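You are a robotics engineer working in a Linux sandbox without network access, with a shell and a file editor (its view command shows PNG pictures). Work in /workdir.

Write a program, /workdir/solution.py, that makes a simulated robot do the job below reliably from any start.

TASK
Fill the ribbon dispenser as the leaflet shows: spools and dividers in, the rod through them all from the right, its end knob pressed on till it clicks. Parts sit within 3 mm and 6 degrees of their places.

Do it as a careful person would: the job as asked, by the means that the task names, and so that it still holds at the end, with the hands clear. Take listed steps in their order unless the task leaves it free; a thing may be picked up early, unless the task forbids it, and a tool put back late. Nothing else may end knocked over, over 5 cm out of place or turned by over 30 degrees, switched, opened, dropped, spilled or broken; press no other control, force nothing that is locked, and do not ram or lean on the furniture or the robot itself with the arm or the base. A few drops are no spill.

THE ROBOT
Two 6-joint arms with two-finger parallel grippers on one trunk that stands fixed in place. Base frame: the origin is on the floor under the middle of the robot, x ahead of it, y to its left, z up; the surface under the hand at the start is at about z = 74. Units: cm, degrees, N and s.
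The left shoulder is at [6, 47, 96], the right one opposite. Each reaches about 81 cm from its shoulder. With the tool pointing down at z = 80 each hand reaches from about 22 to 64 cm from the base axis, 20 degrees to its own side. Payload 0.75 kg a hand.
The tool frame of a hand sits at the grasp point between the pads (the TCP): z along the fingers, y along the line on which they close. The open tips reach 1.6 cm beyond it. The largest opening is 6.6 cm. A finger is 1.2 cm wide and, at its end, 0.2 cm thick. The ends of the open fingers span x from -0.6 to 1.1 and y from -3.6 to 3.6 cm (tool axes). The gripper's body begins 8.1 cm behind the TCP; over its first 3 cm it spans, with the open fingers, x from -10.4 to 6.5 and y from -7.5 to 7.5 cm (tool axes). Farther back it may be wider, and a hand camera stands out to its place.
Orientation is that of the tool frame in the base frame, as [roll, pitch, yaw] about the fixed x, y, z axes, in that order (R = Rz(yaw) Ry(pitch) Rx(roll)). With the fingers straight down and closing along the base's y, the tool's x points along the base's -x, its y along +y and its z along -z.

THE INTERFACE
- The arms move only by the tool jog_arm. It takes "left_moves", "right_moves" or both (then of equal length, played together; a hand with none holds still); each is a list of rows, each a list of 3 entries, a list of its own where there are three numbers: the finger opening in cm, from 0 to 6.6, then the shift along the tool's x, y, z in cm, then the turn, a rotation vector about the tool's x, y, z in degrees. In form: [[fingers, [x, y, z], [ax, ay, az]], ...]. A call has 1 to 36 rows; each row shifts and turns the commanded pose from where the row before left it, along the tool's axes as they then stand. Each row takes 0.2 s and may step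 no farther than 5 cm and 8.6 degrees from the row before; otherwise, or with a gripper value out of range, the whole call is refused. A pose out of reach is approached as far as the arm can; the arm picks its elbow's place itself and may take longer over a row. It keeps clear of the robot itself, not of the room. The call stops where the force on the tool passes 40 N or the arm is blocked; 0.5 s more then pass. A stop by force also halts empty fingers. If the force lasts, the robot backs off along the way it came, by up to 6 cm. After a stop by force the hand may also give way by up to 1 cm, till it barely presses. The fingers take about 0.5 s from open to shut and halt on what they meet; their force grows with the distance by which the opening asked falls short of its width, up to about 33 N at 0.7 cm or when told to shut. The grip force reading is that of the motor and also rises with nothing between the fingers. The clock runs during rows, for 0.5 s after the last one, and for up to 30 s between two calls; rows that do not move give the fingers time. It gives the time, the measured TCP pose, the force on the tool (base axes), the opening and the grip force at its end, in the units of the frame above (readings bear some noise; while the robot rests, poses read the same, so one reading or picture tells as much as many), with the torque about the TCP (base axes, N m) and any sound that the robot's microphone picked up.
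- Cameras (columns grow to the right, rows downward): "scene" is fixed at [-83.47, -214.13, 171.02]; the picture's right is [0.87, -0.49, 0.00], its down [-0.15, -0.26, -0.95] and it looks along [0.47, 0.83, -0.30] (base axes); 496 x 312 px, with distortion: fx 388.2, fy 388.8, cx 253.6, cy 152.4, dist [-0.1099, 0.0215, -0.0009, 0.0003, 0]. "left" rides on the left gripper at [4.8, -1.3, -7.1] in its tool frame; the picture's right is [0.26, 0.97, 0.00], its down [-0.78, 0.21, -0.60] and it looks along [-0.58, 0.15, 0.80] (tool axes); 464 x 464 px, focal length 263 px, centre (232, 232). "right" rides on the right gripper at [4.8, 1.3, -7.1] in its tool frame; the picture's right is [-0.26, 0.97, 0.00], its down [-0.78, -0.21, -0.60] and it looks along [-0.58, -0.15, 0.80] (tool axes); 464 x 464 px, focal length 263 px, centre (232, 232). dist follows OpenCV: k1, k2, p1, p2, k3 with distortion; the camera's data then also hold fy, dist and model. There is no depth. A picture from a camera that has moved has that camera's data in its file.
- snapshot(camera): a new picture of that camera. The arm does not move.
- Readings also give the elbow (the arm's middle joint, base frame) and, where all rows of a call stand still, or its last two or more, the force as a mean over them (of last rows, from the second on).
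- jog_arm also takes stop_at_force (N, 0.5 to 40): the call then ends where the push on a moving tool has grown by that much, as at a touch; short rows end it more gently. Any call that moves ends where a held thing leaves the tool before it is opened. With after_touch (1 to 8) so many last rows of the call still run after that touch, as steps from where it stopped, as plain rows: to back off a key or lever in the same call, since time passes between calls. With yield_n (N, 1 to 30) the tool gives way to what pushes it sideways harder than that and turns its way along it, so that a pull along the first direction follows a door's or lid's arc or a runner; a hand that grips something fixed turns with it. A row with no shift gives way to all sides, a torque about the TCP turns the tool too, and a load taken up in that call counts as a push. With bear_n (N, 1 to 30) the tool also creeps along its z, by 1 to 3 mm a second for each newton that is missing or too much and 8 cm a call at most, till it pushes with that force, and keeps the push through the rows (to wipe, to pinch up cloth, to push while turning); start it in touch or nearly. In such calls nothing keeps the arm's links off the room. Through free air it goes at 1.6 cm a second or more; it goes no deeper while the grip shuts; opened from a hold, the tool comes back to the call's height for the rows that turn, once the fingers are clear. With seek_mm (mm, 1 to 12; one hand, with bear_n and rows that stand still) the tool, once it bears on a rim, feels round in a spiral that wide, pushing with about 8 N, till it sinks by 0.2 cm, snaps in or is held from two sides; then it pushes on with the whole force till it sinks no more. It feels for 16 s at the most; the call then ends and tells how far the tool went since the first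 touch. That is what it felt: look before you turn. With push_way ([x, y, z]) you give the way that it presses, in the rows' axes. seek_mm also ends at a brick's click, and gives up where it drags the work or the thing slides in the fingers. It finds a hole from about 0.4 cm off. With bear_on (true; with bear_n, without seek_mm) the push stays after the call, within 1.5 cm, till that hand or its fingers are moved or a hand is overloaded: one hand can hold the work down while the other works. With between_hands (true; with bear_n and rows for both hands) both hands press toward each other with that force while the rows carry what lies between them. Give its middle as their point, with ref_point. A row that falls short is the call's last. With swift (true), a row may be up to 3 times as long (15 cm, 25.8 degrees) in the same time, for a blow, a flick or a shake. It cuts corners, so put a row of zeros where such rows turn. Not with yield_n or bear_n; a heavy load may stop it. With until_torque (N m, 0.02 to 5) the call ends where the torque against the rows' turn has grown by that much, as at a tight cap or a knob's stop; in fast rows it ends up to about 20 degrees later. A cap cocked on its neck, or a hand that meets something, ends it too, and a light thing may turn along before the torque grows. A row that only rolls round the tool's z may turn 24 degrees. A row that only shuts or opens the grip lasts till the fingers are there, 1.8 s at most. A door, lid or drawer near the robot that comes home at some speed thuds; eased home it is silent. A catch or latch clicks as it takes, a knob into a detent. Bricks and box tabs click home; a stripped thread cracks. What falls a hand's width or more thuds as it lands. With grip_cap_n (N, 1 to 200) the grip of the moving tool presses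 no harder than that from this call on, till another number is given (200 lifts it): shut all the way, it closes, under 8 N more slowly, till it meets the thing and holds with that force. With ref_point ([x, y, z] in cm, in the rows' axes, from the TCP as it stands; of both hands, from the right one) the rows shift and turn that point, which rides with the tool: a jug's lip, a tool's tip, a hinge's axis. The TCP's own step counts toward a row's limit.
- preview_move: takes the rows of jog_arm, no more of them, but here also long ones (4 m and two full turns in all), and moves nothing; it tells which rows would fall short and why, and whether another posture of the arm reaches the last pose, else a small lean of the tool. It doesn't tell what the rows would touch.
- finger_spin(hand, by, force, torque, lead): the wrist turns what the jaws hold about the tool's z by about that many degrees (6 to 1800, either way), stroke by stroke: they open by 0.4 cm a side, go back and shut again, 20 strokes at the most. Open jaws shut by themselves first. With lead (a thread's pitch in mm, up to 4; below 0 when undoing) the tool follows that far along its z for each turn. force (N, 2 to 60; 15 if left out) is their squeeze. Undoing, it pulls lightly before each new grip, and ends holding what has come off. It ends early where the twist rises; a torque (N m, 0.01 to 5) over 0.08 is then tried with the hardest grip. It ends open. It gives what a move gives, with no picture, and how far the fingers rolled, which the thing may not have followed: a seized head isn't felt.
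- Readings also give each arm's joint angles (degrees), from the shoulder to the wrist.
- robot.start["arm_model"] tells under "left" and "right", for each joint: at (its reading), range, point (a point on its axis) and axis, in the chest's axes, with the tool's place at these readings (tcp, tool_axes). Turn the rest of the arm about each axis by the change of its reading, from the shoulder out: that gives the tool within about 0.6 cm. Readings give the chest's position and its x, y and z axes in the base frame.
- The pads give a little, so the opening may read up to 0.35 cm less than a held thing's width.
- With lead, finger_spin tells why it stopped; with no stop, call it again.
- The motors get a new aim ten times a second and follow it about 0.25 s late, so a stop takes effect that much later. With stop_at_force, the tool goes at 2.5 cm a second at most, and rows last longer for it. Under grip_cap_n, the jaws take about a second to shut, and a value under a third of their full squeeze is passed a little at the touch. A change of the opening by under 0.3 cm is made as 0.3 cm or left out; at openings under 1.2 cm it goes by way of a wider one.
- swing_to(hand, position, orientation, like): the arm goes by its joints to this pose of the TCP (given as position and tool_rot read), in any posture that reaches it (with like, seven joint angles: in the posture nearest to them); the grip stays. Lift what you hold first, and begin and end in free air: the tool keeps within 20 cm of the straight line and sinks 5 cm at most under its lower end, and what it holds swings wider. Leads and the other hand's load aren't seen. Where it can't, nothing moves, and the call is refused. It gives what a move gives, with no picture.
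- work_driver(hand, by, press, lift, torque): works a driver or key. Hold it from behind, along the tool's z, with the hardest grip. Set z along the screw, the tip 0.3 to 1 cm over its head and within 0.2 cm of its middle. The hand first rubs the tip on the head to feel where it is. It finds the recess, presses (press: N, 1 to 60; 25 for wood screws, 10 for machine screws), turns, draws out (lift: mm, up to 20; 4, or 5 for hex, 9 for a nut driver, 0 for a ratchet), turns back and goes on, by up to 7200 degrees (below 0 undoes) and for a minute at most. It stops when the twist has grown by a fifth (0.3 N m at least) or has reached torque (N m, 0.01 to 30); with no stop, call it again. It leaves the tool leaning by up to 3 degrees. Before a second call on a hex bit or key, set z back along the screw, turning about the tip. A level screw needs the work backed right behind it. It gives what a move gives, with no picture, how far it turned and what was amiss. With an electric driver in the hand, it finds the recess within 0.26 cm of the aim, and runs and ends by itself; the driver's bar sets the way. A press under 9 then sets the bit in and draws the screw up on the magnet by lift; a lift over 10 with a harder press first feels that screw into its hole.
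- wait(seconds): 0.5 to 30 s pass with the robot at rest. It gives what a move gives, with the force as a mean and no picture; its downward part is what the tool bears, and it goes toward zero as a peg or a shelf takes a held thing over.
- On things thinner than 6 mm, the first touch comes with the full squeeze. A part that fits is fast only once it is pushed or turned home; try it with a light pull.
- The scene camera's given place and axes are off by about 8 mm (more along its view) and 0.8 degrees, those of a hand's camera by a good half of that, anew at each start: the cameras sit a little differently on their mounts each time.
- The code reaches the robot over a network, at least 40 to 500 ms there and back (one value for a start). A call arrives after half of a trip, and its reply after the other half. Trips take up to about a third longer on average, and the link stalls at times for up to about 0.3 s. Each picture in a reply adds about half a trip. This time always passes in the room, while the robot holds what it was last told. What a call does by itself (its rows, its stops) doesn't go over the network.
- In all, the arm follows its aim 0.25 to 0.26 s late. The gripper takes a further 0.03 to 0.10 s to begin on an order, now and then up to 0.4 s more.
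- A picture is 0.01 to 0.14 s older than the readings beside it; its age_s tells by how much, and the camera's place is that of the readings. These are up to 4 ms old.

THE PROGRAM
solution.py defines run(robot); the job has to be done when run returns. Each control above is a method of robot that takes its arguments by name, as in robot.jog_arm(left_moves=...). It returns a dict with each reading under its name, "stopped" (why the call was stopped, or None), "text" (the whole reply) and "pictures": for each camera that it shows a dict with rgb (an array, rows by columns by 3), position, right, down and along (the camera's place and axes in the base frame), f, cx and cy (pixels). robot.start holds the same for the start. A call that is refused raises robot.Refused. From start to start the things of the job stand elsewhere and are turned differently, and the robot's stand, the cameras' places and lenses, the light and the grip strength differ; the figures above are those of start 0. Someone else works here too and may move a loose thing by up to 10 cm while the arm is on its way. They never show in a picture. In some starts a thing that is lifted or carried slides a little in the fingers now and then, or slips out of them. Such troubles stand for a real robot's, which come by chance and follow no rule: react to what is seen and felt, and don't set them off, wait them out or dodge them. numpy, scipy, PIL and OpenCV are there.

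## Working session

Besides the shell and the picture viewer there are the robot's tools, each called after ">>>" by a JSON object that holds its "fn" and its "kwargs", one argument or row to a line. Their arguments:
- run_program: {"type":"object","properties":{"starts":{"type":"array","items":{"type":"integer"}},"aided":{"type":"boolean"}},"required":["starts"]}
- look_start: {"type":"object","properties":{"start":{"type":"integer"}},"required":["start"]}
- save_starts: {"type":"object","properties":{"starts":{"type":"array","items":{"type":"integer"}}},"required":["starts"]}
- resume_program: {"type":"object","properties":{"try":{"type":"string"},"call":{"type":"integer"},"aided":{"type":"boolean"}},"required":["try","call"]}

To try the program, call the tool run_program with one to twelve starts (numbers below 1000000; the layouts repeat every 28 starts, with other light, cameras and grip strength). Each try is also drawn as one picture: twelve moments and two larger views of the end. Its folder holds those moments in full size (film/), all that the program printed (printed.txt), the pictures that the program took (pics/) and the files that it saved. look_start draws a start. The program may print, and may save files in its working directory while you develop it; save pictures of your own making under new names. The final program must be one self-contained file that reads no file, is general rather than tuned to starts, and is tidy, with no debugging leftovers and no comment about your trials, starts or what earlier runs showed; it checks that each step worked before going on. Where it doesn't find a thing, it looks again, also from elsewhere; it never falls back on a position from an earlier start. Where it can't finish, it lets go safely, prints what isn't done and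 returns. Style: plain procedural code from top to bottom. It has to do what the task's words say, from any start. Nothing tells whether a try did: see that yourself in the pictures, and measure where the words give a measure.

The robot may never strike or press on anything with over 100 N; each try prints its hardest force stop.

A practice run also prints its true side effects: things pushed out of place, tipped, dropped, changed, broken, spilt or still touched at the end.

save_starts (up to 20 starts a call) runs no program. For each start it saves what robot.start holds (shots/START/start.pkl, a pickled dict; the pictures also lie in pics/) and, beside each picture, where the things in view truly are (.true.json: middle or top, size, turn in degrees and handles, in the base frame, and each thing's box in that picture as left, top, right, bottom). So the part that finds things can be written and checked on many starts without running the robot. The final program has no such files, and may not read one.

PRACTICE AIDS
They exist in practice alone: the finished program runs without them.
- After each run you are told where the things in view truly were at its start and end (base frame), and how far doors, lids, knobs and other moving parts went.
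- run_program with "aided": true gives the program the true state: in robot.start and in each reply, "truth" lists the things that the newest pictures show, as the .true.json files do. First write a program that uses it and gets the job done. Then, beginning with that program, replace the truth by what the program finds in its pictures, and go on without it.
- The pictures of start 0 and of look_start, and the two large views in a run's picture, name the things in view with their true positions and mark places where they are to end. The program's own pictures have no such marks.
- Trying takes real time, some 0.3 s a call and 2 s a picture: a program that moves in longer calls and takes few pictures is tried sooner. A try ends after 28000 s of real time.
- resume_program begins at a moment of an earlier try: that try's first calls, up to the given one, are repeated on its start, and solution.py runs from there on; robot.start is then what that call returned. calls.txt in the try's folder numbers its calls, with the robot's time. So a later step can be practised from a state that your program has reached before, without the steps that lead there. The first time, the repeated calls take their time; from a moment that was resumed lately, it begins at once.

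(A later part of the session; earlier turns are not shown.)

```bash
cd /workdir && cat src/c_fit.py src/d_arm.py
```

```text
# ---------------------------------------------------------------- fitting models to pictures

def make_view(picture):
    """A picture without lens distortion, with its colour features; the camera's pose comes later."""
    rgb = np.asarray(picture["rgb"]).astype(np.float32)
    focal = np.array([picture["f"], picture.get("fy", picture["f"])], float)
    centre = np.array([picture["cx"], picture["cy"]], float) - 0.5
    if picture.get("dist") is not None:
        lens = np.array([[focal[0], 0, centre[0]], [0, focal[1], centre[1]], [0, 0, 1]])
        rgb = cv2.undistort(rgb, lens, np.array(picture["dist"], float))
    logs = np.log(cv2.GaussianBlur(rgb, (0, 0), 0.6) + 10)
    features = np.dstack([np.log(np.exp(logs).mean(2)), logs[..., 0] - logs[..., 1], logs[..., 2] - logs[..., 1]])
    return Record(rgb=rgb, features=features, focal=focal, centre=centre, pose=np.eye(4),
                  size=np.array(rgb.shape[1::-1]), free=np.ones(rgb.shape[:2], np.uint8),
                  white=np.array([np.percentile(features[..., 0], 97), 0.02, -0.11]), likeness={})


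def project(view, points):
    local = apply(inverse(view.pose), points)
    return local[..., :2] / np.maximum(local[..., 2:], 0.1) * view.focal + view.centre, local[..., 2]


def rays_through(view, pixels):
    flat = (np.asarray(pixels, float) - view.centre) / view.focal
    return unit(np.c_[flat, np.ones(len(flat))]) @ view.pose[:3, :3].T


def on_level(view, pixels, z):
    """Where the rays through these pixels meet a level plane."""
    rays = rays_through(view, pixels)
    return view.pose[:3, 3] + rays * ((z - view.pose[2, 3]) / np.minimum(rays[:, 2], -1e-3))[:, None]


def sample(image, pixels):
    """The image at these pixels, between pixels too; zero outside it."""
    grid = pixels.reshape(-1, pixels.shape[-2], 2).astype(np.float32)
    values = cv2.remap(image, grid[..., 0], grid[..., 1], cv2.INTER_LINEAR)
    return values.reshape(pixels.shape[:-1] + image.shape[2:])


def hide(view, corners, margin):
    """Leave the outline of a convex solid out of all fits in this picture."""
    pixels, depth = project(view, corners)
    if (depth > 0.3).sum() >= 3:
        outline = cv2.convexHull(pixels[depth > 0.3].clip(-5000, 5000).round().astype(np.int32))
        cv2.fillConvexPoly(view.free, outline, 0)
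        cv2.polylines(view.free, [outline], True, 0, 2 * margin + 1)


def cast(things, origin, rays):
    """Distance, number, material and normal of the first solid on each ray; -1 where there is none."""
    distance = np.full(len(rays), np.inf)
    solid, material = np.full((2, len(rays)), -1)
    normal = np.zeros((len(rays), 3))
    first = 0
    for thing in things:
        shape, axes = thing.shape, thing.pose[:3, :3]
        start, ways = apply(inverse(thing.pose), origin), rays @ axes
        ahead = ways @ (shape.middles - start).T
        ray, part = np.nonzero(length(shape.middles - start) ** 2 - ahead ** 2 < shape.radii ** 2)
        slope = np.einsum("nfk,nk->nf", shape.planes[part, :, :3], ways[ray])
        reach = -(shape.planes @ np.r_[start, 1])[part] / np.where(np.abs(slope) < 1e-9, 1e-9, slope)
        enter = np.where(slope < 0, reach, -np.inf)
        face, enter = enter.argmax(1), enter.max(1)
        hit = (enter > 0) & (enter < np.where(slope >= 0, reach, np.inf).min(1)) & (enter < distance[ray])
        order = np.flatnonzero(hit)[np.argsort(-enter[hit])]
        ray, part = ray[order], part[order]
        distance[ray], solid[ray], material[ray] = enter[order], first + part, shape.materials[part]
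        normal[ray] = shape.planes[part, face[order], :3] @ axes.T
        first += len(shape.radii)
    return distance, solid, material, normal


def visible_edges(view, movers, others):
    """The edge points of the movers that the view should show, and the colour step across each."""
    eye = view.pose[:3, 3]
    firsts = np.cumsum([0] + [len(thing.shape.radii) for thing in movers])
    points = np.vstack([apply(thing.pose, thing.shape.points) for thing in movers])
    runs = np.vstack([thing.shape.runs @ thing.pose[:3, :3].T for thing in movers])
    sides = np.vstack([thing.shape.sides @ thing.pose[:3, :3].T for thing in movers])
    owners = np.concatenate([thing.shape.owners + first for thing, first in zip(movers, firsts)])
    facing = np.einsum("nsk,nk->ns", sides, eye - points) > 0
    smooth = (sides[:, 0] * sides[:, 1]).sum(1) > 0.85
    pixels, depth = project(view, points)
    keep = np.where(smooth, facing.sum(1) == 1, facing.any(1)) & (depth > 1)
    keep &= ((pixels > 3) & (pixels < view.size - 4)).all(1)
    keep &= sample(view.free, pixels.clip(0, view.size)) > 0
    keep = np.flatnonzero(keep)
    keep = keep[np.sort(np.unique(pixels[keep] // 2 @ [1, 1000], return_index=True)[1])]
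    points, pixels, owners = points[keep], pixels[keep], owners[keep]
    along = unit(project(view, points + 0.01 * runs[keep])[0] - pixels)
    across = along[:, ::-1] * [-1, 1]
    rays = rays_through(view, np.vstack([pixels, pixels - 1.2 * across, pixels + 1.2 * across]))
    distance, solid, material, normal = (
        found.reshape(3, len(points), *found.shape[1:]) for found in cast(movers + others, eye, rays))
    keep = (distance[0] > length(points - eye) - 0.05) & (solid[1:] == owners).any(0)
    alike = material[1] == material[2]
    crease = alike & ((normal[1] * normal[2]).sum(1) > 0.85)
    keep &= ~(crease & np.isclose(distance[1], distance[2], atol=1))
    looks = LOOKS[np.where(material < 0, MATERIALS.index("table"), material)]
    looks[..., 0] -= 0.45 * (1 - normal[..., 2].clip(0, 1)) * (material >= 0)
    step = looks[2] - looks[1]
    vague = (material[1:] == MATERIALS.index("hole")).any(0)
    vague |= (np.abs(step[:, 0]) < 0.35) & (length(step[:, 1:]) < 0.12)
    step[:, 0] = np.where(np.abs(step[:, 0]) < 0.35, 0, 0.35 * step[:, 0])
    return Record(points=points[keep], pixels=pixels[keep], across=across[keep], vague=vague[keep],
                  step=unit(step[keep]), outline=(material[1:] < 0).any(0)[keep],
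                  weight=np.where(vague | alike, 0.35, 1.0)[keep])


def edge_score(edges, change):
    """How well changes of the features across the edges agree with the expected ones, 0 to 1."""
    change = change * np.float32([0.35, 1, 1])
    agreed = (change * edges.step[:, None]).sum(-1)
    agreed = agreed * np.clip(1.6 * agreed / (length(change) + 1e-6), 0, 1)
    agreed = np.where(edges.vague[:, None], np.abs(change[..., 0]), agreed)
    return agreed / (agreed + 0.05)


def match_edges(view, edges, reach):
    """The offset of the best picture edge within reach of each model edge, and its weight."""
    offsets = np.arange(-reach - 1.5, reach + 1.6, 0.5)
    grid = edges.pixels[:, None] + offsets[:, None] * edges.across[:, None]
    features, rgb = sample(view.features, grid), sample(view.rgb, grid)
    slope = length(rgb[:, 2:] - rgb[:, :-2])
    before, middle, after = slope[:, 1:-3], slope[:, 2:-2], slope[:, 3:-1]
    offsets, grid = offsets[3:-3], grid[:, 3:-3]
    score = edge_score(edges, features[:, 6:] - features[:, :-6]) * middle / (middle + 6)
    score *= (middle >= after) & (middle > before) & (sample(view.free, grid) > 0)
    score *= ((grid > 2) & (grid < view.size - 3)).all(-1)
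    best = np.arange(len(score)), (score * np.exp(-0.5 * (offsets / reach) ** 2)).argmax(1)
    bend = np.minimum(before[best] - 2 * middle[best] + after[best], -1e-6)
    return offsets[best[1]] + 0.25 * (before[best] - after[best]) / bend, score[best] * (score[best] > 0.1)


def pixel_motion(view, points, pivot):
    """How the pixels of points move with a small step of the pivot that carries them."""
    local = apply(inverse(view.pose), points)
    lens = np.zeros((len(points), 2, 3))
    lens[:, 0, 0] = lens[:, 1, 1] = 1
    lens[:, :, 2] = -local[:, :2] / local[:, 2:]
    shift = lens * view.focal[:, None] / local[:, 2, None, None] @ view.pose[:3, :3].T @ pivot[:3, :3]
    return np.concatenate([shift, np.cross(apply(inverse(pivot), points)[:, None], shift)], axis=2)


def carried(things, motion):
    return [make_thing(thing.name, thing.shape, motion @ thing.pose) for thing in things]


def coarse_steps(sights, pivot, covariance):
    """A few promising steps of the pivot within its uncertainty, by a narrowing random search."""
    random = np.random.default_rng(0)
    root = np.linalg.cholesky(covariance + 1e-12 * np.eye(6))
    tracks = []
    for view, movers, others in sights:
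        edges = visible_edges(view, movers, others)
        chance = edges.weight * random.random(len(edges.weight)) ** 0.5
        some = np.argsort(-chance)[:260]
        if len(some) >= 8:
            edges = Record(**{name: values[some] for name, values in vars(edges).items()})
            tracks.append((view, edges, pixel_motion(view, edges.points, pivot) @ root))
    if not tracks:
        return [np.zeros(6)]
    flow = np.vstack([track[2].reshape(-1, 6) for track in tracks])
    strength, ways = np.linalg.eigh(2 * flow.T @ flow / len(flow))
    strength = np.sqrt(strength.clip(1e-6))
    if strength.max() < 1.2:
        return [np.zeros(6)]
    kept, width = np.zeros((1, 6)), 1.2 * strength.max()
    while True:
        blur = np.clip(width / 5, 1, 4)
        tries = kept[np.arange(500) % len(kept)]
        tries = np.r_[kept, tries + random.normal(size=(500, 6)) * np.minimum(width / strength, 1.1) @ ways.T]
        total = -0.3 * (tries ** 2).sum(1)
        for view, edges, motion in tracks:
            soft = cv2.GaussianBlur(view.features, (0, 0), blur * 0.7)
            grid = edges.pixels[:, None] + np.einsum("npk,tk->ntp", motion, tries)
            gap = blur * edges.across[:, None]
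            score = edge_score(edges, sample(soft, grid + gap) - sample(soft, grid - gap))
            inside = (sample(view.free, grid + gap) > 0) & (sample(view.free, grid - gap) > 0)
            total += edges.weight @ np.where(inside, score, 0.15)
        width *= 0.5
        kept = []
        for good in tries[np.argsort(-total)[:60]]:
            if len(kept) < 6 and all(length((good - other) @ ways * strength) > max(width, 2) for other in kept):
                kept.append(good)
        kept = np.array(kept)
        if width < 1:
            return list(kept[:3] @ root.T)


def refine(sights, pivot, covariance, step, reaches):
    """Move the pivot's things onto the picture edges near them."""
    prior = np.linalg.inv(covariance + 1e-12 * np.eye(6))
    fit = Record(step=step, information=np.zeros((6, 6)), support=0.0, share=0.0)
    for reach in reaches:
        moved = pivot @ step_pose(fit.step)
        rows = []
        for view, movers, others in sights:
            edges = visible_edges(view, carried(movers, moved @ inverse(pivot)), others)
            if len(edges.points) >= 4:
                slopes = np.einsum("np,npk->nk", edges.across, pixel_motion(view, edges.points, moved))
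                rows.append((slopes, *match_edges(view, edges, reach), edges.weight))
        if not rows:
            break
        slopes, offsets, scores, weights = (np.concatenate(column) for column in zip(*rows))
        change = np.zeros(6)
        for scale in (reach, reach / 2, reach / 3, reach / 4, reach / 4):
            misses = offsets - slopes @ change
            trust = 0.5 * scores * weights / (1 + (misses / scale) ** 2) ** 2
            fit.information = slopes.T @ (slopes * trust[:, None])
            change = np.linalg.solve(fit.information + prior, slopes.T @ (trust * offsets) - prior @ fit.step)
        fit.step = step_between(pivot, moved @ step_pose(change))
        fit.support = weights @ (np.minimum(2 * scores, 1) * np.exp(-0.5 * (misses / 0.7) ** 2))
        fit.share = fit.support / weights.sum()
    fit.merit = fit.support * fit.share - 0.5 * fit.step @ prior @ fit.step
    return fit


def align(sights, pivot, covariance):
    """The step of the pivot that best lays its things on the pictures.

    Each sight is (view, things that move with the pivot, things that only hide them).
    """
    fits = [refine(sights, pivot, covariance, step, (4, 3)) for step in coarse_steps(sights, pivot, covariance)]
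    return refine(sights, pivot, covariance, max(fits, key=lambda fit: fit.merit).step, (3, 2, 2))


# ---------------------------------------------------------------- searching pictures

def likeness(view, material):
    """For each pixel, from -1 to 1, how much it looks like a material; zero where it is hidden."""
    if material not in view.likeness:
        light, tint = view.features[..., 0] - view.white[0], view.features[..., 1:] - view.white[1:]
        strength, wanted = length(tint), np.array(COLOURS[material])
        if material == "hole":
            like = 0 * light
        elif material == "white":
            like = np.minimum((light + 0.4) / 0.2, (0.16 - strength) / 0.08)
        else:
            aside = np.arccos(np.clip(unit(tint) @ unit(wanted[1:]), -1, 1)) / DEG
            like = np.minimum((22 - aside) / 8, (strength / length(wanted[1:]) - 0.45) / 0.15)
            like = np.minimum(like, (wanted[0] + 0.5 - light) / 0.1 if material == "knob" else (light + 1.9) / 0.2)
        view.likeness[material] = (like.clip(-1, 1) * view.free).astype(np.float32)
    return view.likeness[material]


def patches(view, material, least=8):
    """The middles of the patches of a material in the picture, largest first."""
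    mask = cv2.morphologyEx(np.uint8(likeness(view, material) > 0), cv2.MORPH_CLOSE, np.ones((5, 5)))
    _, _, sizes, middles = cv2.connectedComponentsWithStats(mask)
    areas = sizes[1:, cv2.CC_STAT_AREA]
    return middles[1:][np.argsort(-areas)[:(areas >= least).sum()]]


def cover(view, thing, shifts, cell, others):
    """For each shift of a thing, the area on which the picture agrees with it, less that on which it does not."""
    eye, corners = view.pose[:3, 3], apply(thing.pose, thing.shape.corners)
    middle = (corners.min(0) + corners.max(0)) / 2
    right = unit(np.cross(middle - eye, view.pose[:3, 1]))
    span = np.arange(-1.2, 1.2, cell / length(corners - middle).max()) * length(corners - middle).max()
    grid = np.array(list(product(span, span))) @ [right, unit(np.cross(middle - eye, right))]
    rays = unit(middle + grid - eye)
    distance, solid, material, _ = cast([thing] + others, eye, rays)
    total = np.zeros(len(shifts))
    for kind in set(material[(solid >= 0) & (solid < len(thing.shape.radii))]):
        mine = (material == kind) & (solid < len(thing.shape.radii))
        pixels = project(view, eye + rays[mine] * distance[mine, None] + shifts[:, None])[0]
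        agree = sample(likeness(view, MATERIALS[kind]), pixels.clip(-9, 9999)).sum(1)
        total += agree * (0.3 if MATERIALS[kind] == "white" else 1)
    return total * cell ** 2


def search(views, shape, poses, reach, cell, others=()):
    """Each pose, shifted on its level to where the thing fits best, with its score; the best come first."""
    span = np.arange(-reach, reach + 0.01, cell)
    shifts = np.array(list(product(span, span, [0])))
    found = []
    for where in poses:
        total = sum(cover(view, make_thing("", shape, where), shifts, cell, list(others)) for view in views)
        found.append((total.max(), shifted(where, shifts[total.argmax()])))
    return sorted(found, key=lambda hit: -hit[0])
# ---------------------------------------------------------------- moving the arms

UPPER_ARM, FOREARM, HAND, ELBOW_BEND = 30.6, 30.0, 19.98, 11.22
JOINTS_FROM = np.array([-150, -80, 27, -125, 15, -165])
JOINTS_TO = np.array([150, 66, 160, 125, 118, 165])
FRICTION = np.array([0.3, 0.6, 0.42, 0.15, 0.1, 0.2])   # degrees by which moving joints trail
COMPLIANCE = np.array([0.75, 0.22, 0.27, 0.95, 0.5, 1.5])   # degrees per N m
WIDE_OPEN = 6.6


def make_arm(robot, side):
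    """An arm. Its joints count like those of the left one; base and offsets turn readings into true poses."""
    start = robot.start
    arm = Record(
        side=side, sign=1 if side == "left" else -1,
        shoulder=np.add(start["arm_model"][side]["point"][1], start["chest position"]),
        base=pose(), offsets=np.zeros(6), doubt=np.zeros((12, 12)), opening=WIDE_OPEN, held=None, hold=None,
        calibrated=False,
        lag=np.c_[np.zeros(6), FRICTION], lag_doubt=np.tile(np.diag([0.5, 0.1]) ** 2, (6, 1, 1)))
    take_reading(arm, start)
    arm.command = forward(arm, arm.joints)
    arm.mount = arm.told_mount = inverse(arm.command) @ camera_pose(start["pictures"][side])
    return arm


def camera_pose(picture):
    axes = np.c_[picture["right"], picture["down"], picture["along"]]
    return pose(picture["position"], Rotation.from_matrix(axes).as_matrix())


def links(arm, joints):
    """The poses of forearm (at the elbow) and tool in the robot's frame."""
    plane = turn(Z, -joints[0])
    elbow = arm.shoulder + UPPER_ARM * (plane @ turn(Y, joints[1] + ELBOW_BEND))[:, 2]
    forearm = plane @ turn(Y, joints[1] + joints[2]) @ turn(Z, -joints[3])
    axes = forearm @ turn(Y, joints[4]) @ turn(Z, -joints[5])
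    return pose(elbow, forearm), pose(elbow + FOREARM * forearm[:, 2] + HAND * axes[:, 2], axes)


def forward(arm, joints):
    return links(arm, joints)[1]


def backward(arm, tool):
    """The joints, elbow up, for a pose in the robot's frame; the arm is straight if that is too far."""
    wrist = tool[:3, 3] - HAND * tool[:3, 2] - arm.shoulder
    far = length(wrist)
    swing, lean = -np.arctan2(wrist[1], wrist[0]) / DEG, np.arctan2(length(wrist[:2]), wrist[2]) / DEG
    bend = (UPPER_ARM ** 2 - FOREARM ** 2) * np.array([1, -1])
    upper, fore = np.arccos(np.clip((far ** 2 + bend) / (2 * far * np.array([UPPER_ARM, FOREARM])), -1, 1)) / DEG
    axes = (turn(Z, -swing) @ turn(Y, lean + fore)).T @ tool[:3, :3]
    wrist_joints = (-np.arctan2(axes[1, 2], axes[0, 2]), np.arccos(np.clip(axes[2, 2], -1, 1)),
                    -np.arctan2(axes[2, 1], -axes[2, 0]))
    return np.r_[swing, lean - upper - ELBOW_BEND, upper + fore + ELBOW_BEND, np.array(wrist_joints) / DEG]


def slopes_of(arm, joints):
    """The tool's step for one degree of each joint."""
    tool = forward(arm, joints)
    return np.array([step_between(tool, forward(arm, joints + 0.01 * one)) / 0.01 for one in np.eye(6)]).T


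def tool_pose(arm, joints=None):
    """The true pose of the tool in the board's frame."""
    return arm.base @ forward(arm, (arm.joints if joints is None else joints) + arm.offsets)


def joints_for(arm, tool):
    return backward(arm, inverse(arm.base) @ tool) - arm.offsets


def reserve(joints):
    """By how many degrees these joints stay inside the ranges where the arm works well."""
    return min((joints - JOINTS_FROM).min(), (JOINTS_TO - joints).min())


def take_reading(arm, reply):
    """Joints that agree with both the joint readings and the finer reading of the tool."""
    side = arm.side
    joints = np.delete(reply[side + "_joint angles"], 2) * [arm.sign, 1, 1, arm.sign, 1, arm.sign]
    axes = Rotation.from_euler("xyz", reply[side + "_tool_rot"], degrees=True).as_matrix()
    weights = np.repeat([5, 1 / DEG], 3)
    slopes = slopes_of(arm, joints) * weights[:, None]
    miss = step_between(forward(arm, joints), pose(reply[side + "_position"], axes)) * weights
    arm.joints = joints + np.linalg.solve(slopes.T @ slopes + np.eye(6), slopes.T @ miss)
    arm.width, arm.force = reply[side + "_gripper_width"], np.array(reply[side + "_force"])
    carry_along(arm)


def carry_along(arm):
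    if arm.held is not None:
        arm.held.pose = tool_pose(arm) @ arm.hold


def send(job, aims, **options):
    """Play rows of commanded joints, given by side; returns why it stopped, or None."""
    rows = {}
    for side, joints in aims.items():
        arm, rows[side + "_moves"] = job.arms[side], []
        for aim in joints:
            command = arm.command if aim is None else forward(arm, aim)
            step = step_between(arm.command, command).round(9)
            rows[side + "_moves"].append([arm.opening, step[:3].tolist(), (step[3:] / DEG).tolist()])
            arm.command = command
    reply = job.robot.jog_arm(**rows, **options)
    job.clicked |= any(sound in str(reply.get("heard")) for sound in ("snap", "click"))
    for arm in job.arms.values():
        take_reading(arm, reply)
    for side in aims:
        if "measured one" in (reply["stopped"] or ""):
            job.arms[side].command = forward(job.arms[side], job.arms[side].joints)
    for arm in job.arms.values():
        check_hold(arm)
    return reply["stopped"]


def check_hold(arm):
    """Raise Dropped if the fingers have closed on nothing."""
    if arm.held is not None and arm.width < 0.3 * arm.held_width:
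        thing, arm.held = arm.held, None
        thing.lost = True
        raise Dropped(f"the {thing.name} slipped out of the {arm.side} hand")


def learn_lag(arm, miss, way, moved):
    """Kalman step for the sag and the friction of each joint."""
    arm.lag_doubt[:, 0, 0] += 0.03 ** 2 + (0.012 * moved) ** 2
    slopes = np.c_[np.ones(6), -way]
    shared = np.einsum("jab,jb->ja", arm.lag_doubt, slopes)
    gain = shared / ((shared * slopes).sum(1) + (0.15 / np.maximum(np.abs(way), 0.1)) ** 2)[:, None]
    arm.lag += gain * miss[:, None]
    arm.lag[:, 1] = arm.lag[:, 1].clip(0.03, 1.5)
    arm.lag_doubt -= gain[:, :, None] * shared[:, None]


def follow(job, arm, path, rests=0, touching=False, **options):
    """Follow rows of joints, leading each joint by its friction; returns why it stopped, or None."""
    for first in range(0, len(path), 33):
        rows, start = np.array(path[first:first + 33]), tool_pose(arm)[:3, 3]
        padded = np.r_[[arm.joints] * 3, rows, rows[-1:]]
        ways = ((padded[4:] - padded[:-4]) / 0.15).clip(-1, 1)
        aims = rows - arm.lag[:, 0] + arm.lag[:, 1] * ways
        aimed = backward(arm, arm.command)
        lead_in = joint_path(arm, aimed, aims[0], ease=False)[:-1][:2]
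        stopped = send(job, {arm.side: [*lead_in, *aims] + [None] * rests}, **options)
        miss = arm.joints - rows[-1]
        if stopped or np.abs(miss).max() > 4 and not touching:
            line = [a + (b - a) * part for a, b in zip([aimed, *aims], aims) for part in np.linspace(0, 1, 9)]
            places = np.array([forward(arm, aim)[:3, 3] for aim in line])
            nearest = line[length(places - forward(arm, arm.joints)[:3, 3]).argmin()]
            arm.command = forward(arm, nearest if stopped else arm.joints - arm.lag[:, 0])
            arm.lag_doubt[:, 0, 0] += 0.3 ** 2
            return stopped or "the arm fell short"
        if not touching:
            learn_lag(arm, miss, ways[-1], length(tool_pose(arm)[:3, 3] - start))
    return None


def eased(count):
    """Parts of a way of so many full rows, with a gentle start and end."""
    speeds = np.minimum(np.minimum(np.arange(1, count + 4), np.arange(count + 3, 0, -1) ** 1.4 * 0.6), 3)
    return np.cumsum(speeds) / speeds.sum()


def joint_path(arm, start, end, ease=True):
    """Rows on the straight way between two sets of joints."""
    tools = [forward(arm, start + (end - start) * part) for part in np.linspace(0, 1, 7)]
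    steps = np.array([step_between(*pair) for pair in zip(tools, tools[1:])])
    rows = 6 * max(length(steps[:, :3]).max() / 3.4, length(steps[:, 3:]).max() / DEG / 6)
    count = max(1, int(np.ceil(rows)))
    parts = eased(count) if ease else np.arange(1, count + 1) / count
    return [start + (end - start) * part for part in parts]


def line_path(arm, start, goal, pace):
    """Rows on the straight way of the tool, at about this many cm a row."""
    step = step_between(start, goal)
    rows = max(length(step[:3]) / pace, length(step[3:]) / DEG / 4)
    parts = eased(int(np.ceil(rows))) if rows > 2 else (0.6, 1)
    path = [joints_for(arm, blend(start, goal, part)) for part in parts]
    if min(map(reserve, path)) < -7:
        raise Trouble(f"the {arm.side} arm cannot reach that far")
    return path


def slide(job, arm, goal, pace=1.0, **options):
    """Move the tool straight to a pose; returns why it stopped, or None."""
    return follow(job, arm, line_path(arm, tool_pose(arm), goal, pace), **options)


def miss_at(arm, goal, point):
    """How far a point of the tool is from where it is at the goal, and the tool's turn from there."""
    tool = tool_pose(arm)
    return apply(tool, point) - apply(goal, point), length(step_between(goal, tool)[3:]) / DEG


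def settle(job, arm, goal, within=0.12, point=TIP, tries=6):
    """Correct the tool till a point of it is so near its place along each axis; tells if it got there."""
    for attempt in range(tries + 1):
        shift, angle = miss_at(arm, goal, point)
        if (np.abs(shift) < within).all() and angle < 0.8:
            return True
        if attempt == tries or slide(job, arm, goal, 0.5):
            return False


def press(job, pushes):
    """Have each tool, given as (arm, pose, force), push from that pose with that force."""
    aims = {}
    for arm, tool, force in pushes:
        lead = COMPLIANCE * (force @ tool[:3, :3] @ slopes_of(arm, arm.joints)[:3]) / DEG / 100
        aim = joints_for(arm, tool) - arm.lag[:, 0] + lead + arm.lag[:, 1] * (lead / 0.5).clip(-1, 1)
        aims[arm.side] = np.linspace(backward(arm, arm.command), aim, 6)[1:]
    return send(job, aims)


def set_fingers(job, arm, opening):
    arm.opening = opening
    send(job, {arm.side: [None, None]})


# ---------------------------------------------------------------- keeping clear

@lru_cache(maxsize=None)
def forearm_shape():
    return make_shape([(box(-4, 4, -4, 4, -4, FOREARM), "finger")], 0.6)


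def arm_things(arm, joints, opening):
    forearm, tool = links(arm, joints + arm.offsets)
    return [make_thing("hand", hand_shape(arm.sign, round(opening, 1)), arm.base @ tool),
            make_thing("forearm", forearm_shape(), arm.base @ forearm)]


def other_arm(job, arm):
    return job.arms["right" if arm.side == "left" else "left"]


def besides(job, *names):
    """The things whose places are known, except the named ones."""
    return [thing for name, thing in job.things.items() if name not in names and not thing.lost]


def obstacles(job, arm, but=()):
    """All that this arm must keep clear of, except the named things."""
    other = other_arm(job, arm)
    things = [thing for thing in besides(job, *but) if thing is not arm.held]
    return things + job.room + arm_things(other, other.joints, other.width)


def clearance(moving, things, least=-9.0, most=3.0):
    """The least gap between moving things and others; the search ends once it is under least."""
    for first, second in product(moving, things):
        most = gap(first, second, most)
        if most < least:
            break
    return most


def load_at(arm, joints):
    """The arm and what it holds."""
    moving = arm_things(arm, joints, arm.width)
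    return moving + ([make_thing("load", arm.held.shape, moving[0].pose @ arm.hold)] if arm.held else [])


def is_free(arm, path, things, margin):
    """Whether a path keeps the margin, or at least what its ends have."""
    ends = [clearance(load_at(arm, joints), things, most=margin) for joints in (path[0], path[-1])]
    places = np.array([forward(arm, joints)[:3, 3] for joints in path])
    needs = np.minimum(ends[0] + 0.25 * length(places - places[0]), ends[1] + 0.25 * length(places - places[-1]))
    return all(clearance(load_at(arm, joints), things, need, margin) >= need
               for joints, need in zip(path, np.minimum(needs, margin) - 0.1))


def raised(arm, joints, height):
    """Joints that hold the tool so much higher, nearer the shoulder where the reach is short."""
    tool = tool_pose(arm, joints)
    inward = unit((apply(arm.base, arm.shoulder) - tool[:3, 3]) * [1, 1, 0])
    choices = [joints_for(arm, shifted(tool, height * (Z + part * inward))) for part in (0, 0.3, 0.7, -0.3)]
    return next((choice for choice in choices if reserve(choice) > -3), joints)


def route(job, arm, end):
    """Rows to these joints that keep clear of everything, or None."""
    things, start = obstacles(job, arm), arm.joints
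    rest = np.array([0, -5, 100, 0, 80, 0.0])
    detours = [[]] + [[raised(arm, start, up), raised(arm, end, down)]
                      for up, down in ((0, 5), (5, 0), (5, 5), (10, 10), (17, 17))]
    detours += [[raised(arm, start, up), rest, raised(arm, end, up)] for up in (6, 14)]
    for margin, detour in product((1.8, 0.9), detours):
        stops = [start, *detour, end]
        legs = [leg for leg in zip(stops, stops[1:]) if leg[0] is not leg[1] and np.ptp(leg, axis=0).max() > 0.01]
        path = [start] + [joints for leg in legs for joints in joint_path(arm, *leg)]
        if is_free(arm, path, things, margin):
            return path[1:]
    return None


def travel(job, arm, goal):
    """Take the tool through free air to a pose."""
    end = joints_for(arm, goal)
    if reserve(end) < -3:
        raise Trouble(f"the {arm.side} arm cannot reach that far")
    for _ in range(3):
        path = route(job, arm, end)
        if path is None:
            raise Trouble(f"the {arm.side} arm has no free way")
        stopped = follow(job, arm, path, rests=1)
        if not stopped:
            return
    raise Trouble(f"the {arm.side} arm was stopped: {stopped}")
```

```bash
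cd /workdir && cat src/e_see.py src/f_hand.py src/g_start.py
```

```text
# ---------------------------------------------------------------- seeing

def take_view(job, arm):
    """A new picture of a hand's camera, placed as the arm's model has it, with the hands left out."""
    picture = job.robot.snapshot(camera=arm.side)["pictures"][arm.side]
    arm.joints = backward(arm, camera_pose(picture) @ inverse(arm.told_mount))
    carry_along(arm)
    view, other = make_view(picture), other_arm(job, arm)
    view.pose = tool_pose(arm) @ arm.mount
    for corners in hand_corners(arm.sign, arm.width)[:4]:
        hide(view, apply(tool_pose(arm), corners), 3)
    for corners in hand_corners(other.sign, other.width):
        hide(view, apply(tool_pose(other), corners), 3)
    return view


def calibrate_camera(job, arm):
    """Find how the camera sits on its hand from the fingers in its pictures."""
    sights = []
    for opening in (2.6, WIDE_OPEN):
        set_fingers(job, arm, opening)
        view = make_view(job.robot.snapshot(camera=arm.side)["pictures"][arm.side])
        view.pose = arm.told_mount
        sights.append((view, [make_thing("fingers", finger_shape(arm.width), pose())], []))
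    fit = align(sights, arm.told_mount, spread(0.4, 0.4))
    if fit.share < 0.5:
        return False
    arm.mount = arm.told_mount @ inverse(step_pose(fit.step))
    return True


def look(job, arm):
    """A picture located against board and holder, which may have been shifted since the last one."""
    view = take_view(job, arm)
    view.located = (learn_place(job, arm, view, np.r_[[0.01] * 3, [0] * 3, [0.02] * 6], 0.45, 50)
                    or learn_place(job, arm, view, np.r_[1, 1, 0.1, 0, 0, 1.5 * DEG, [0.1] * 6], 0.58, 100))
    measure_light(job, view)
    return view


def learn_place(job, arm, view, drift, share, support):
    """A Kalman step learns the arm's errors from a view if enough of the kit's edges fit; tells if they did."""
    tool, doubt = tool_pose(arm), arm.doubt + np.diag(drift ** 2)
    back = tool[:3, :3].T
    slopes = np.c_[np.block([[back, back @ np.cross(np.eye(3), tool[:3, 3]).T], [0 * back, back]]),
                   slopes_of(arm, arm.joints + arm.offsets)]
    prior = slopes @ doubt @ slopes.T + spread(0.05, 0.15)
    kit = [job.things["board"], job.things["holder"]]
    fit = align([(view, kit, besides(job, "board", "holder"))], tool, prior)
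    if fit.share < share or fit.support < support:
        return False
    gain = doubt @ slopes.T @ np.linalg.inv(prior)
    change = gain @ step_between(step_pose(fit.step), pose())
    arm.base, arm.offsets = step_pose(change[:6]) @ arm.base, arm.offsets + change[6:]
    arm.doubt = doubt - gain @ (prior - np.linalg.inv(np.linalg.inv(prior) + fit.information)) @ gain.T
    view.pose = tool @ inverse(step_pose(fit.step)) @ arm.mount
    carry_along(arm)
    return True


def measure_light(job, view):
    """Take brightness and tint of white from those of the board."""
    spots = np.array(list(product(np.arange(-12, 13, 2), np.arange(-35, 36, 2), [0])))
    pixels, depth = project(view, spots)
    pixels = pixels[(depth > 1) & (sample(view.free, pixels.clip(-9, 9999)) > 0)]
    if len(pixels) > 20:
        view.white = np.median(sample(view.features, pixels), axis=0) - COLOURS["board"]


def fit_thing(job, thing, views, doubt, pivot=None):
    """Fit a thing to pictures without changing it; the doubt is about the pivot's axes."""
    pivot = thing.pose if pivot is None else pivot
    fit = align([(view, [thing], besides(job, thing.name)) for view in views], pivot, doubt)
    fit.pose = pivot @ step_pose(fit.step) @ inverse(pivot) @ thing.pose
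    return fit


def locate(job, thing, views, doubt, pivot=None):
    """Bring a thing's pose up to date; tells if it was seen near where it was thought to be."""
    fit = fit_thing(job, thing, views, doubt, pivot)
    if fit.share < 0.6:
        wide = fit_thing(job, thing, views, 9 * doubt, pivot)
        fit = wide if wide.merit > 1.2 * fit.merit else fit
    seen = fit.share > 0.42 and fit.support > 15
    if seen:
        thing.pose = fit.pose
    return seen


def middle_of(thing):
    return apply(thing.pose, (thing.shape.corners.min(0) + thing.shape.corners.max(0)) / 2)


def locate_held(job, arm, views, slack=1.0):
    """Find how a thing lies in the fingers."""
    doubt = spread(np.array([0.25, 0.06, 0.25]) * slack, np.array([1.2, 4, 1.2]) * slack)
    seen = locate(job, arm.held, views, doubt, tool_pose(arm) @ pose(TIP))
    arm.hold = inverse(tool_pose(arm)) @ arm.held.pose
    return seen


def relocate(job, thing, views):
    """Locate a thing again, be it at rest or in a hand."""
    for arm in job.arms.values():
        if arm.held is thing:
            return locate_held(job, arm, views)
    angle = min(4, 18 / np.ptp(thing.shape.corners, axis=0).max())
    doubt = spread((0.25, 0.25, 0.06 if views[-1].located else 0.2), (angle / 2, angle / 2, angle))
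    return locate(job, thing, views, doubt, pose(middle_of(thing)))


def locate_holder(job, views):
    """The holder has a little play between its stops."""
    holder = job.things["holder"]
    if locate(job, holder, views, spread((0.06, 0.06, 1e-3), (1e-3, 1e-3, 0.3))):
        holder.pose = pose(holder.pose[:3, 3] * [1, 1, 0], turn(Z, yaw_of(holder.pose)))


def yaw_of(frame):
    return np.arctan2(frame[1, 0], frame[0, 0]) / DEG


def aimed(arm, target, yaw, tilt, distance):
    """A pose whose camera has the target at this distance, in the part of the picture below the fingers."""
    axes = turn(Z, yaw) @ turn(Y, 180 - tilt)
    sight = unit(np.array([-0.33, 0.09 * arm.sign, 0.94]))
    return pose(target - axes @ (arm.mount[:3, 3] + distance * sight), axes)


def go_near(job, arm, goal):
    shift, angle = miss_at(arm, goal, TIP)
    if length(shift) > 1.5 or angle > 5:
        travel(job, arm, goal)


def find_holder(view, shape):
    """The holder's rough pose from the teal in a picture, or None."""
    spots = [spot for spot in on_level(view, patches(view, "teal", 150)[:6], 2) if length(spot[:2]) < 62]
    poses = [pose(spot * [1, 1, 0], turn(Z, yaw)) for spot in spots[:3] for yaw in range(-18, 19, 6)]
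    found = search([view], shape, poses, 6, 0.6)
    return found[0][1] if found and found[0][0] > 35 else None


def page_contrast(view, rim, inward):
    """How much a rim, given in any number of places, looks like that of a white page."""
    inside, outside = (project(view, rim + way * inward)[0].clip(-9, 9999) for way in (0.5, -0.9))
    step = sample(view.features, inside)[..., 0] - sample(view.features, outside)[..., 0]
    like = np.minimum(sample(likeness(view, "white"), inside) + 0.7, (step - 0.07) / 0.12).clip(-1, 1)
    return (like * sample(view.free, inside) * sample(view.free, outside)).sum(1)


def find_leaflet(job, views):
    """Locate the leaflet behind the board by the rim of its page; tells if it was seen."""
    up = unit(np.array([13.2, 0, 26.6]))
    rim = [(y * Y + 0.3 * Z, up) for y in np.arange(-20, 21, 1.6)]
    rim += [(side * 21 * Y + 0.3 * Z + high * up, -side * Y) for side in (1, -1) for high in np.arange(1, 20, 1.6)]
    rim, inward = np.swapaxes(rim, 0, 1)
    best = 0, None
    for x in np.arange(12, 44, 0.5):
        places = np.array([(x, y, TABLE_Z) for y in np.arange(-30, 30, 0.5)])
        for axes in (turn(Z, yaw) for yaw in range(-24, 25, 2)):
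            scores = sum(page_contrast(view, places[:, None] + rim @ axes.T, inward @ axes.T) for view in views)
            best = max(best, (scores.max(), pose(places[scores.argmax()], axes)), key=lambda hit: hit[0])
    if best[0] < 14:
        return False
    job.things["leaflet"] = make_thing("leaflet", leaflet_shape(), best[1])
    locate(job, job.things["leaflet"], views, spread((0.3, 0.3, 0.03), (0.05, 0.3, 0.8)))
    return True


def ground_at(place):
    return 0.0 if abs(place[0]) < 13 and abs(place[1]) < 36 else TABLE_Z


def spool_poses(view, pixel):
    """Ways in which a spool could stand or lie at this pixel."""
    poses = [pose((0, y, AXIS_Z)) for y in BAYS.values() if length(on_level(view, [pixel], 5)[0] - (0, y, 5)) < 3.5]
    for height, axes in [(SPOOL_HALF, turn(X, 90))] + [(SPOOL_RADIUS, turn(Z, yaw)) for yaw in range(0, 180, 15)]:
        middle = on_level(view, [pixel], height)[0]
        for ground in {ground_at(middle + 2 * way) for way in (X, -X, Y, -Y)}:
            poses.append(pose(on_level(view, [pixel], ground + height)[0], axes))
    return poses


def find_spool(job, spool, view):
    """Search a picture for a spool; tells if it was found."""
    others, fits = besides(job, spool.name), []
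    pixels = patches(view, spool.name)[:12]
    spots = on_level(view, pixels, 2.5)
    in_front = cast(others, view.pose[:3, 3], rays_through(view, pixels))[0] > length(spots - view.pose[:3, 3]) - 4
    for pixel in pixels[in_front & (np.abs(spots[:, :2]) < 58).all(1)][:3]:
        for score, where in search([view], spool.shape, spool_poses(view, pixel), 2.4, 0.3, others)[:3]:
            if score > 1:
                guess = make_thing(spool.name, spool.shape, where)
                fits.append(fit_thing(job, guess, [view], spread((0.35, 0.35, 0.2), (2, 2, 7)), pose(where[:3, 3])))
    best = max(fits, key=lambda fit: fit.merit, default=None)
    if best is None or best.share < 0.42 or best.support < 15:
        return False
    spool.pose, spool.lost = best.pose, False
    return True


def viewpoints(job, arm, target, yaw, tilt, distance, avoid=()):
    """Free poses within reach that look at a target, the nearest to the wish first."""
    things = obstacles(job, arm) + list(avoid)
    changes = product(range(-45, 46, 15), range(-30, 31, 10), range(0, 21, 3))
    for around, over, farther in sorted(changes, key=lambda change: length(np.divide(change, (15, 10, 3)))):
        goal = aimed(arm, target, yaw + around, tilt + over, distance + farther)
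        joints = joints_for(arm, goal)
        if reserve(joints) > 3 and clearance(load_at(arm, joints), things, 4, 4) >= 4:
            yield goal


def watch(job, arm, *wish, avoid=()):
    """Take a hand to where its camera sees a target."""
    goal = next(viewpoints(job, arm, *wish, avoid=avoid), None)
    if goal is None:
        raise Trouble(f"the {arm.side} hand finds no place to look from")
    go_near(job, arm, goal)


SEARCH_SPOTS = ((6, 26), (18, 16), (0, 36), (20, 34), (-4, 16), (28, 24), (8, 44), (10, 2), (0, -18))


def seek(job, thing):
    """Look for a thing from one place after another, first where it was last."""
    set_fingers(job, job.left, WIDE_OPEN)
    for x, y in (thing.pose[:2, 3], *SEARCH_SPOTS):
        watch(job, job.left, np.array([x, y, 2]), -15, 10, 33)
        view = look(job, job.left)
        if thing.name not in BAYS:
            break
        if find_spool(job, thing, view):
            return
    raise Trouble(f"the {thing.name} is not to be seen")
# ---------------------------------------------------------------- handling things

def leaning(tilt, yaw=0):
    """The direction that points so many degrees ahead of straight down."""
    return turn(Z, yaw) @ turn(Y, -tilt) @ -Z


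def pinch(tip, approach, closing):
    """The tool's pose with its fingertips at a place."""
    axes = np.c_[np.cross(closing, approach), closing, approach]
    return pose(tip - axes @ TIP, axes)


def backed(tool, distance):
    return tool @ pose(-distance * Z)


def holding(arm, where):
    """The tool's pose that has its load at this pose."""
    return where @ inverse(arm.hold)


def must(stopped, what):
    if stopped:
        raise Trouble(f"{what} was stopped: {stopped}")


def shut_on(job, arm, thing, width):
    """Close on a thing of this width; the fingers centre it and square its nearest axis."""
    opening = arm.opening
    set_fingers(job, arm, 0.0)
    if not width - 0.42 < arm.width < width + 0.3:
        set_fingers(job, arm, opening)
        raise Trouble(f"the {arm.side} hand missed the {thing.name}")
    arm.held, arm.held_width, arm.hold = thing, arm.width, inverse(tool_pose(arm)) @ thing.pose
    axis = arm.hold[:3, 1]
    wanted = np.sign(axis[1]) * Y if abs(axis[1]) > 0.7 else unit(axis * [1, 0, 1])
    square = Rotation.from_rotvec(np.cross(axis, wanted)).as_matrix()
    arm.hold = pose(TIP) @ pose(axes=square) @ pose(-TIP) @ arm.hold
    arm.hold[1, 3] = 0
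    carry_along(arm)


def take(job, arm, thing, tool, opening, width):
    """Approach a grip on a thing by the camera, and close on it."""
    grip = inverse(thing.pose) @ tool
    set_fingers(job, arm, opening)
    travel(job, arm, backed(tool, 5.5))
    for distance in (2.4, 0):
        seen = relocate(job, thing, [look(job, arm)])
        moved = step_between(tool, thing.pose @ grip)
        if not seen or length(moved[:3]) > 1.2 or length(moved[3:]) > 12 * DEG:
            thing.lost = not seen
            must(slide(job, arm, backed(tool, 5.5)), "the retreat")
            raise Trouble(f"the {thing.name} is not where it was")
        must(slide(job, arm, backed(thing.pose @ grip, distance)), "the approach")
        settle(job, arm, backed(thing.pose @ grip, distance), 0.16 + 0.05 * distance, tries=4)
    shut_on(job, arm, thing, width)


def lift(job, arm, height):
    must(slide(job, arm, shifted(tool_pose(arm), height * Z)), "the lift")


def let_go(job, arm, opening, back=5.0):
    """Open the fingers and draw them back."""
    arm.held = None
    set_fingers(job, arm, opening)
    must(slide(job, arm, backed(tool_pose(arm), back), 1.5), "the retreat")


def bring(job, arm, where, pace=1.0, **options):
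    """Move the load straight to a pose; returns why it stopped, or None."""
    return slide(job, arm, holding(arm, where), pace, **options)


def steady(job, arm, where, within, point=(0, 0, 0), tries=6):
    """Correct till a point of the load is so near its place; tells if it got there."""
    return settle(job, arm, holding(arm, where), within, apply(arm.hold, point), tries)


def seat_of(job, y, z, x=0.0):
    return job.things["holder"].pose @ pose((x, y, z))


def in_holder(job, thing):
    return inverse(job.things["holder"].pose) @ thing.pose


def sits(job, thing, y, z, within):
    """Whether a thing is so near this place in the holder, and square to it."""
    where = in_holder(job, thing)
    return not thing.lost and length(where[:3, 3] - (0, y, z)) < within and abs(where[1, 1]) > np.cos(4.5 * DEG)


def look_with_both(job, arm, slack=1.0):
    """Locate the holder and an arm's load with both cameras."""
    views = [look(job, other_arm(job, arm)), look(job, arm)]
    locate_holder(job, views)
    if not locate_held(job, arm, views, slack):
        set_fingers(job, arm, arm.opening)
        raise Trouble(f"the {arm.held.name} is not to be seen in the fingers")
# ---------------------------------------------------------------- finding the kit

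def make_job(robot):
    """Until the holder is found, the board's frame lies under the robot's origin."""
    arms = {side: make_arm(robot, side) for side in ("left", "right")}
    job = Record(robot=robot, arms=arms, things={}, room=[], clicked=False, **arms)
    for arm in arms.values():
        arm.base = pose((0, 0, TABLE_Z - SURFACE_Z))
    furnish(job, [box(18, 90, -70, 70, -9, 9)])
    return job


def furnish(job, blocks):
    """The robot's own deck and the given blocks are the fixed obstacles."""
    deck = apply(job.left.base, box(-20, 18.5, -55, 55, 60, 84.5))
    job.room = [make_thing("room", make_shape([(corners, "table")], 2), pose()) for corners in [deck, *blocks]]


def find_kit(job):
    """Find the holder and make it the origin; the fixtures stand at known places beside it."""
    holder = make_thing("holder", holder_shape(), pose())
    travel(job, job.right, pinch((34, -22, 24), -Z, Y))
    for x, y in ((34, 15), (30, 5), (38, 28), (28, 40), (46, 18)):
        travel(job, job.left, pinch((x, y, 24), -Z, Y))
        for arm in job.arms.values():
            arm.calibrated = arm.calibrated or calibrate_camera(job, arm)
        where = find_holder(take_view(job, job.left), holder.shape)
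        if where is None:
            continue
        start = job.left.base
        job.things = {"holder": holder, "board": make_thing("board", board_shape(), pose())}
        job.left.base, job.left.doubt = inverse(where) @ start, first_doubt(1.5, 3)
        if look(job, job.left).located:
            break
        job.things, job.left.base = {}, start
    else:
        raise Trouble("the holder is not to be seen")
    job.right.base, job.right.doubt = job.left.base, first_doubt(1.2, 1.5)
    furnish(job, [box(-24, 58, -70, 57, -9, TABLE_Z), box(58, 70, -70, 57, 0, 70), box(-24, 58, 57, 70, 0, 70)])
    for number, (x, y) in enumerate(RACK):
        job.things[f"divider {number + 1}"] = make_thing(f"divider {number + 1}", divider_shape(), pose((x, y, 0)))
    job.things["rod"] = make_thing("rod", rod_shape(), pose(ROD_REST))
    job.things["knob"] = make_thing("knob", knob_shape(), pose(KNOB_REST))
    for colour in BAYS:
        job.things[colour] = make_thing(colour, spool_shape(colour), pose((*SEARCH_SPOTS[0], 2.5)), lost=True)


def dividers(job):
    return [thing for name, thing in job.things.items() if name.startswith("divider")]


def first_doubt(shift, yaw):
    """Covariance of an arm's base and of its joints' offsets before it has seen the kit."""
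    return np.diag(np.r_[shift, shift, 0.5, 0.2 * DEG, 0.2 * DEG, yaw * DEG, 0.5, 0.4, 0.6, 2, 2, 1] ** 2)


def survey(job):
    """Locate both arms, then the leaflet and the spools, which stand in the arms' way."""
    views = []
    for arm, y in ((job.right, -19), (job.left, 11)):
        for x, z in ((-6, 22), (-10, 26), (-3, 19)):
            go_near(job, arm, pinch((x, y, z), -Z, Y))
            view = look(job, arm)
            if view.located:
                break
        else:
            raise Trouble(f"the {arm.side} camera does not see the kit")
        views.append(view)
    for y in (28, 18, 36):
        travel(job, job.left, pinch((-5, y, 24), -Z, Y))
        views.append(look(job, job.left))
        if "leaflet" not in job.things:
            find_leaflet(job, views)
        for colour, view in product(BAYS, views[:0:-1]):
            if job.things[colour].lost:
                find_spool(job, job.things[colour], view)
        if "leaflet" in job.things and not any(thing.lost for thing in job.things.values()):
            break
    for divider in dividers(job):
        locate(job, divider, views[:2], spread((0.2, 0.05, 0.02), (1, 0.2, 1)))
```

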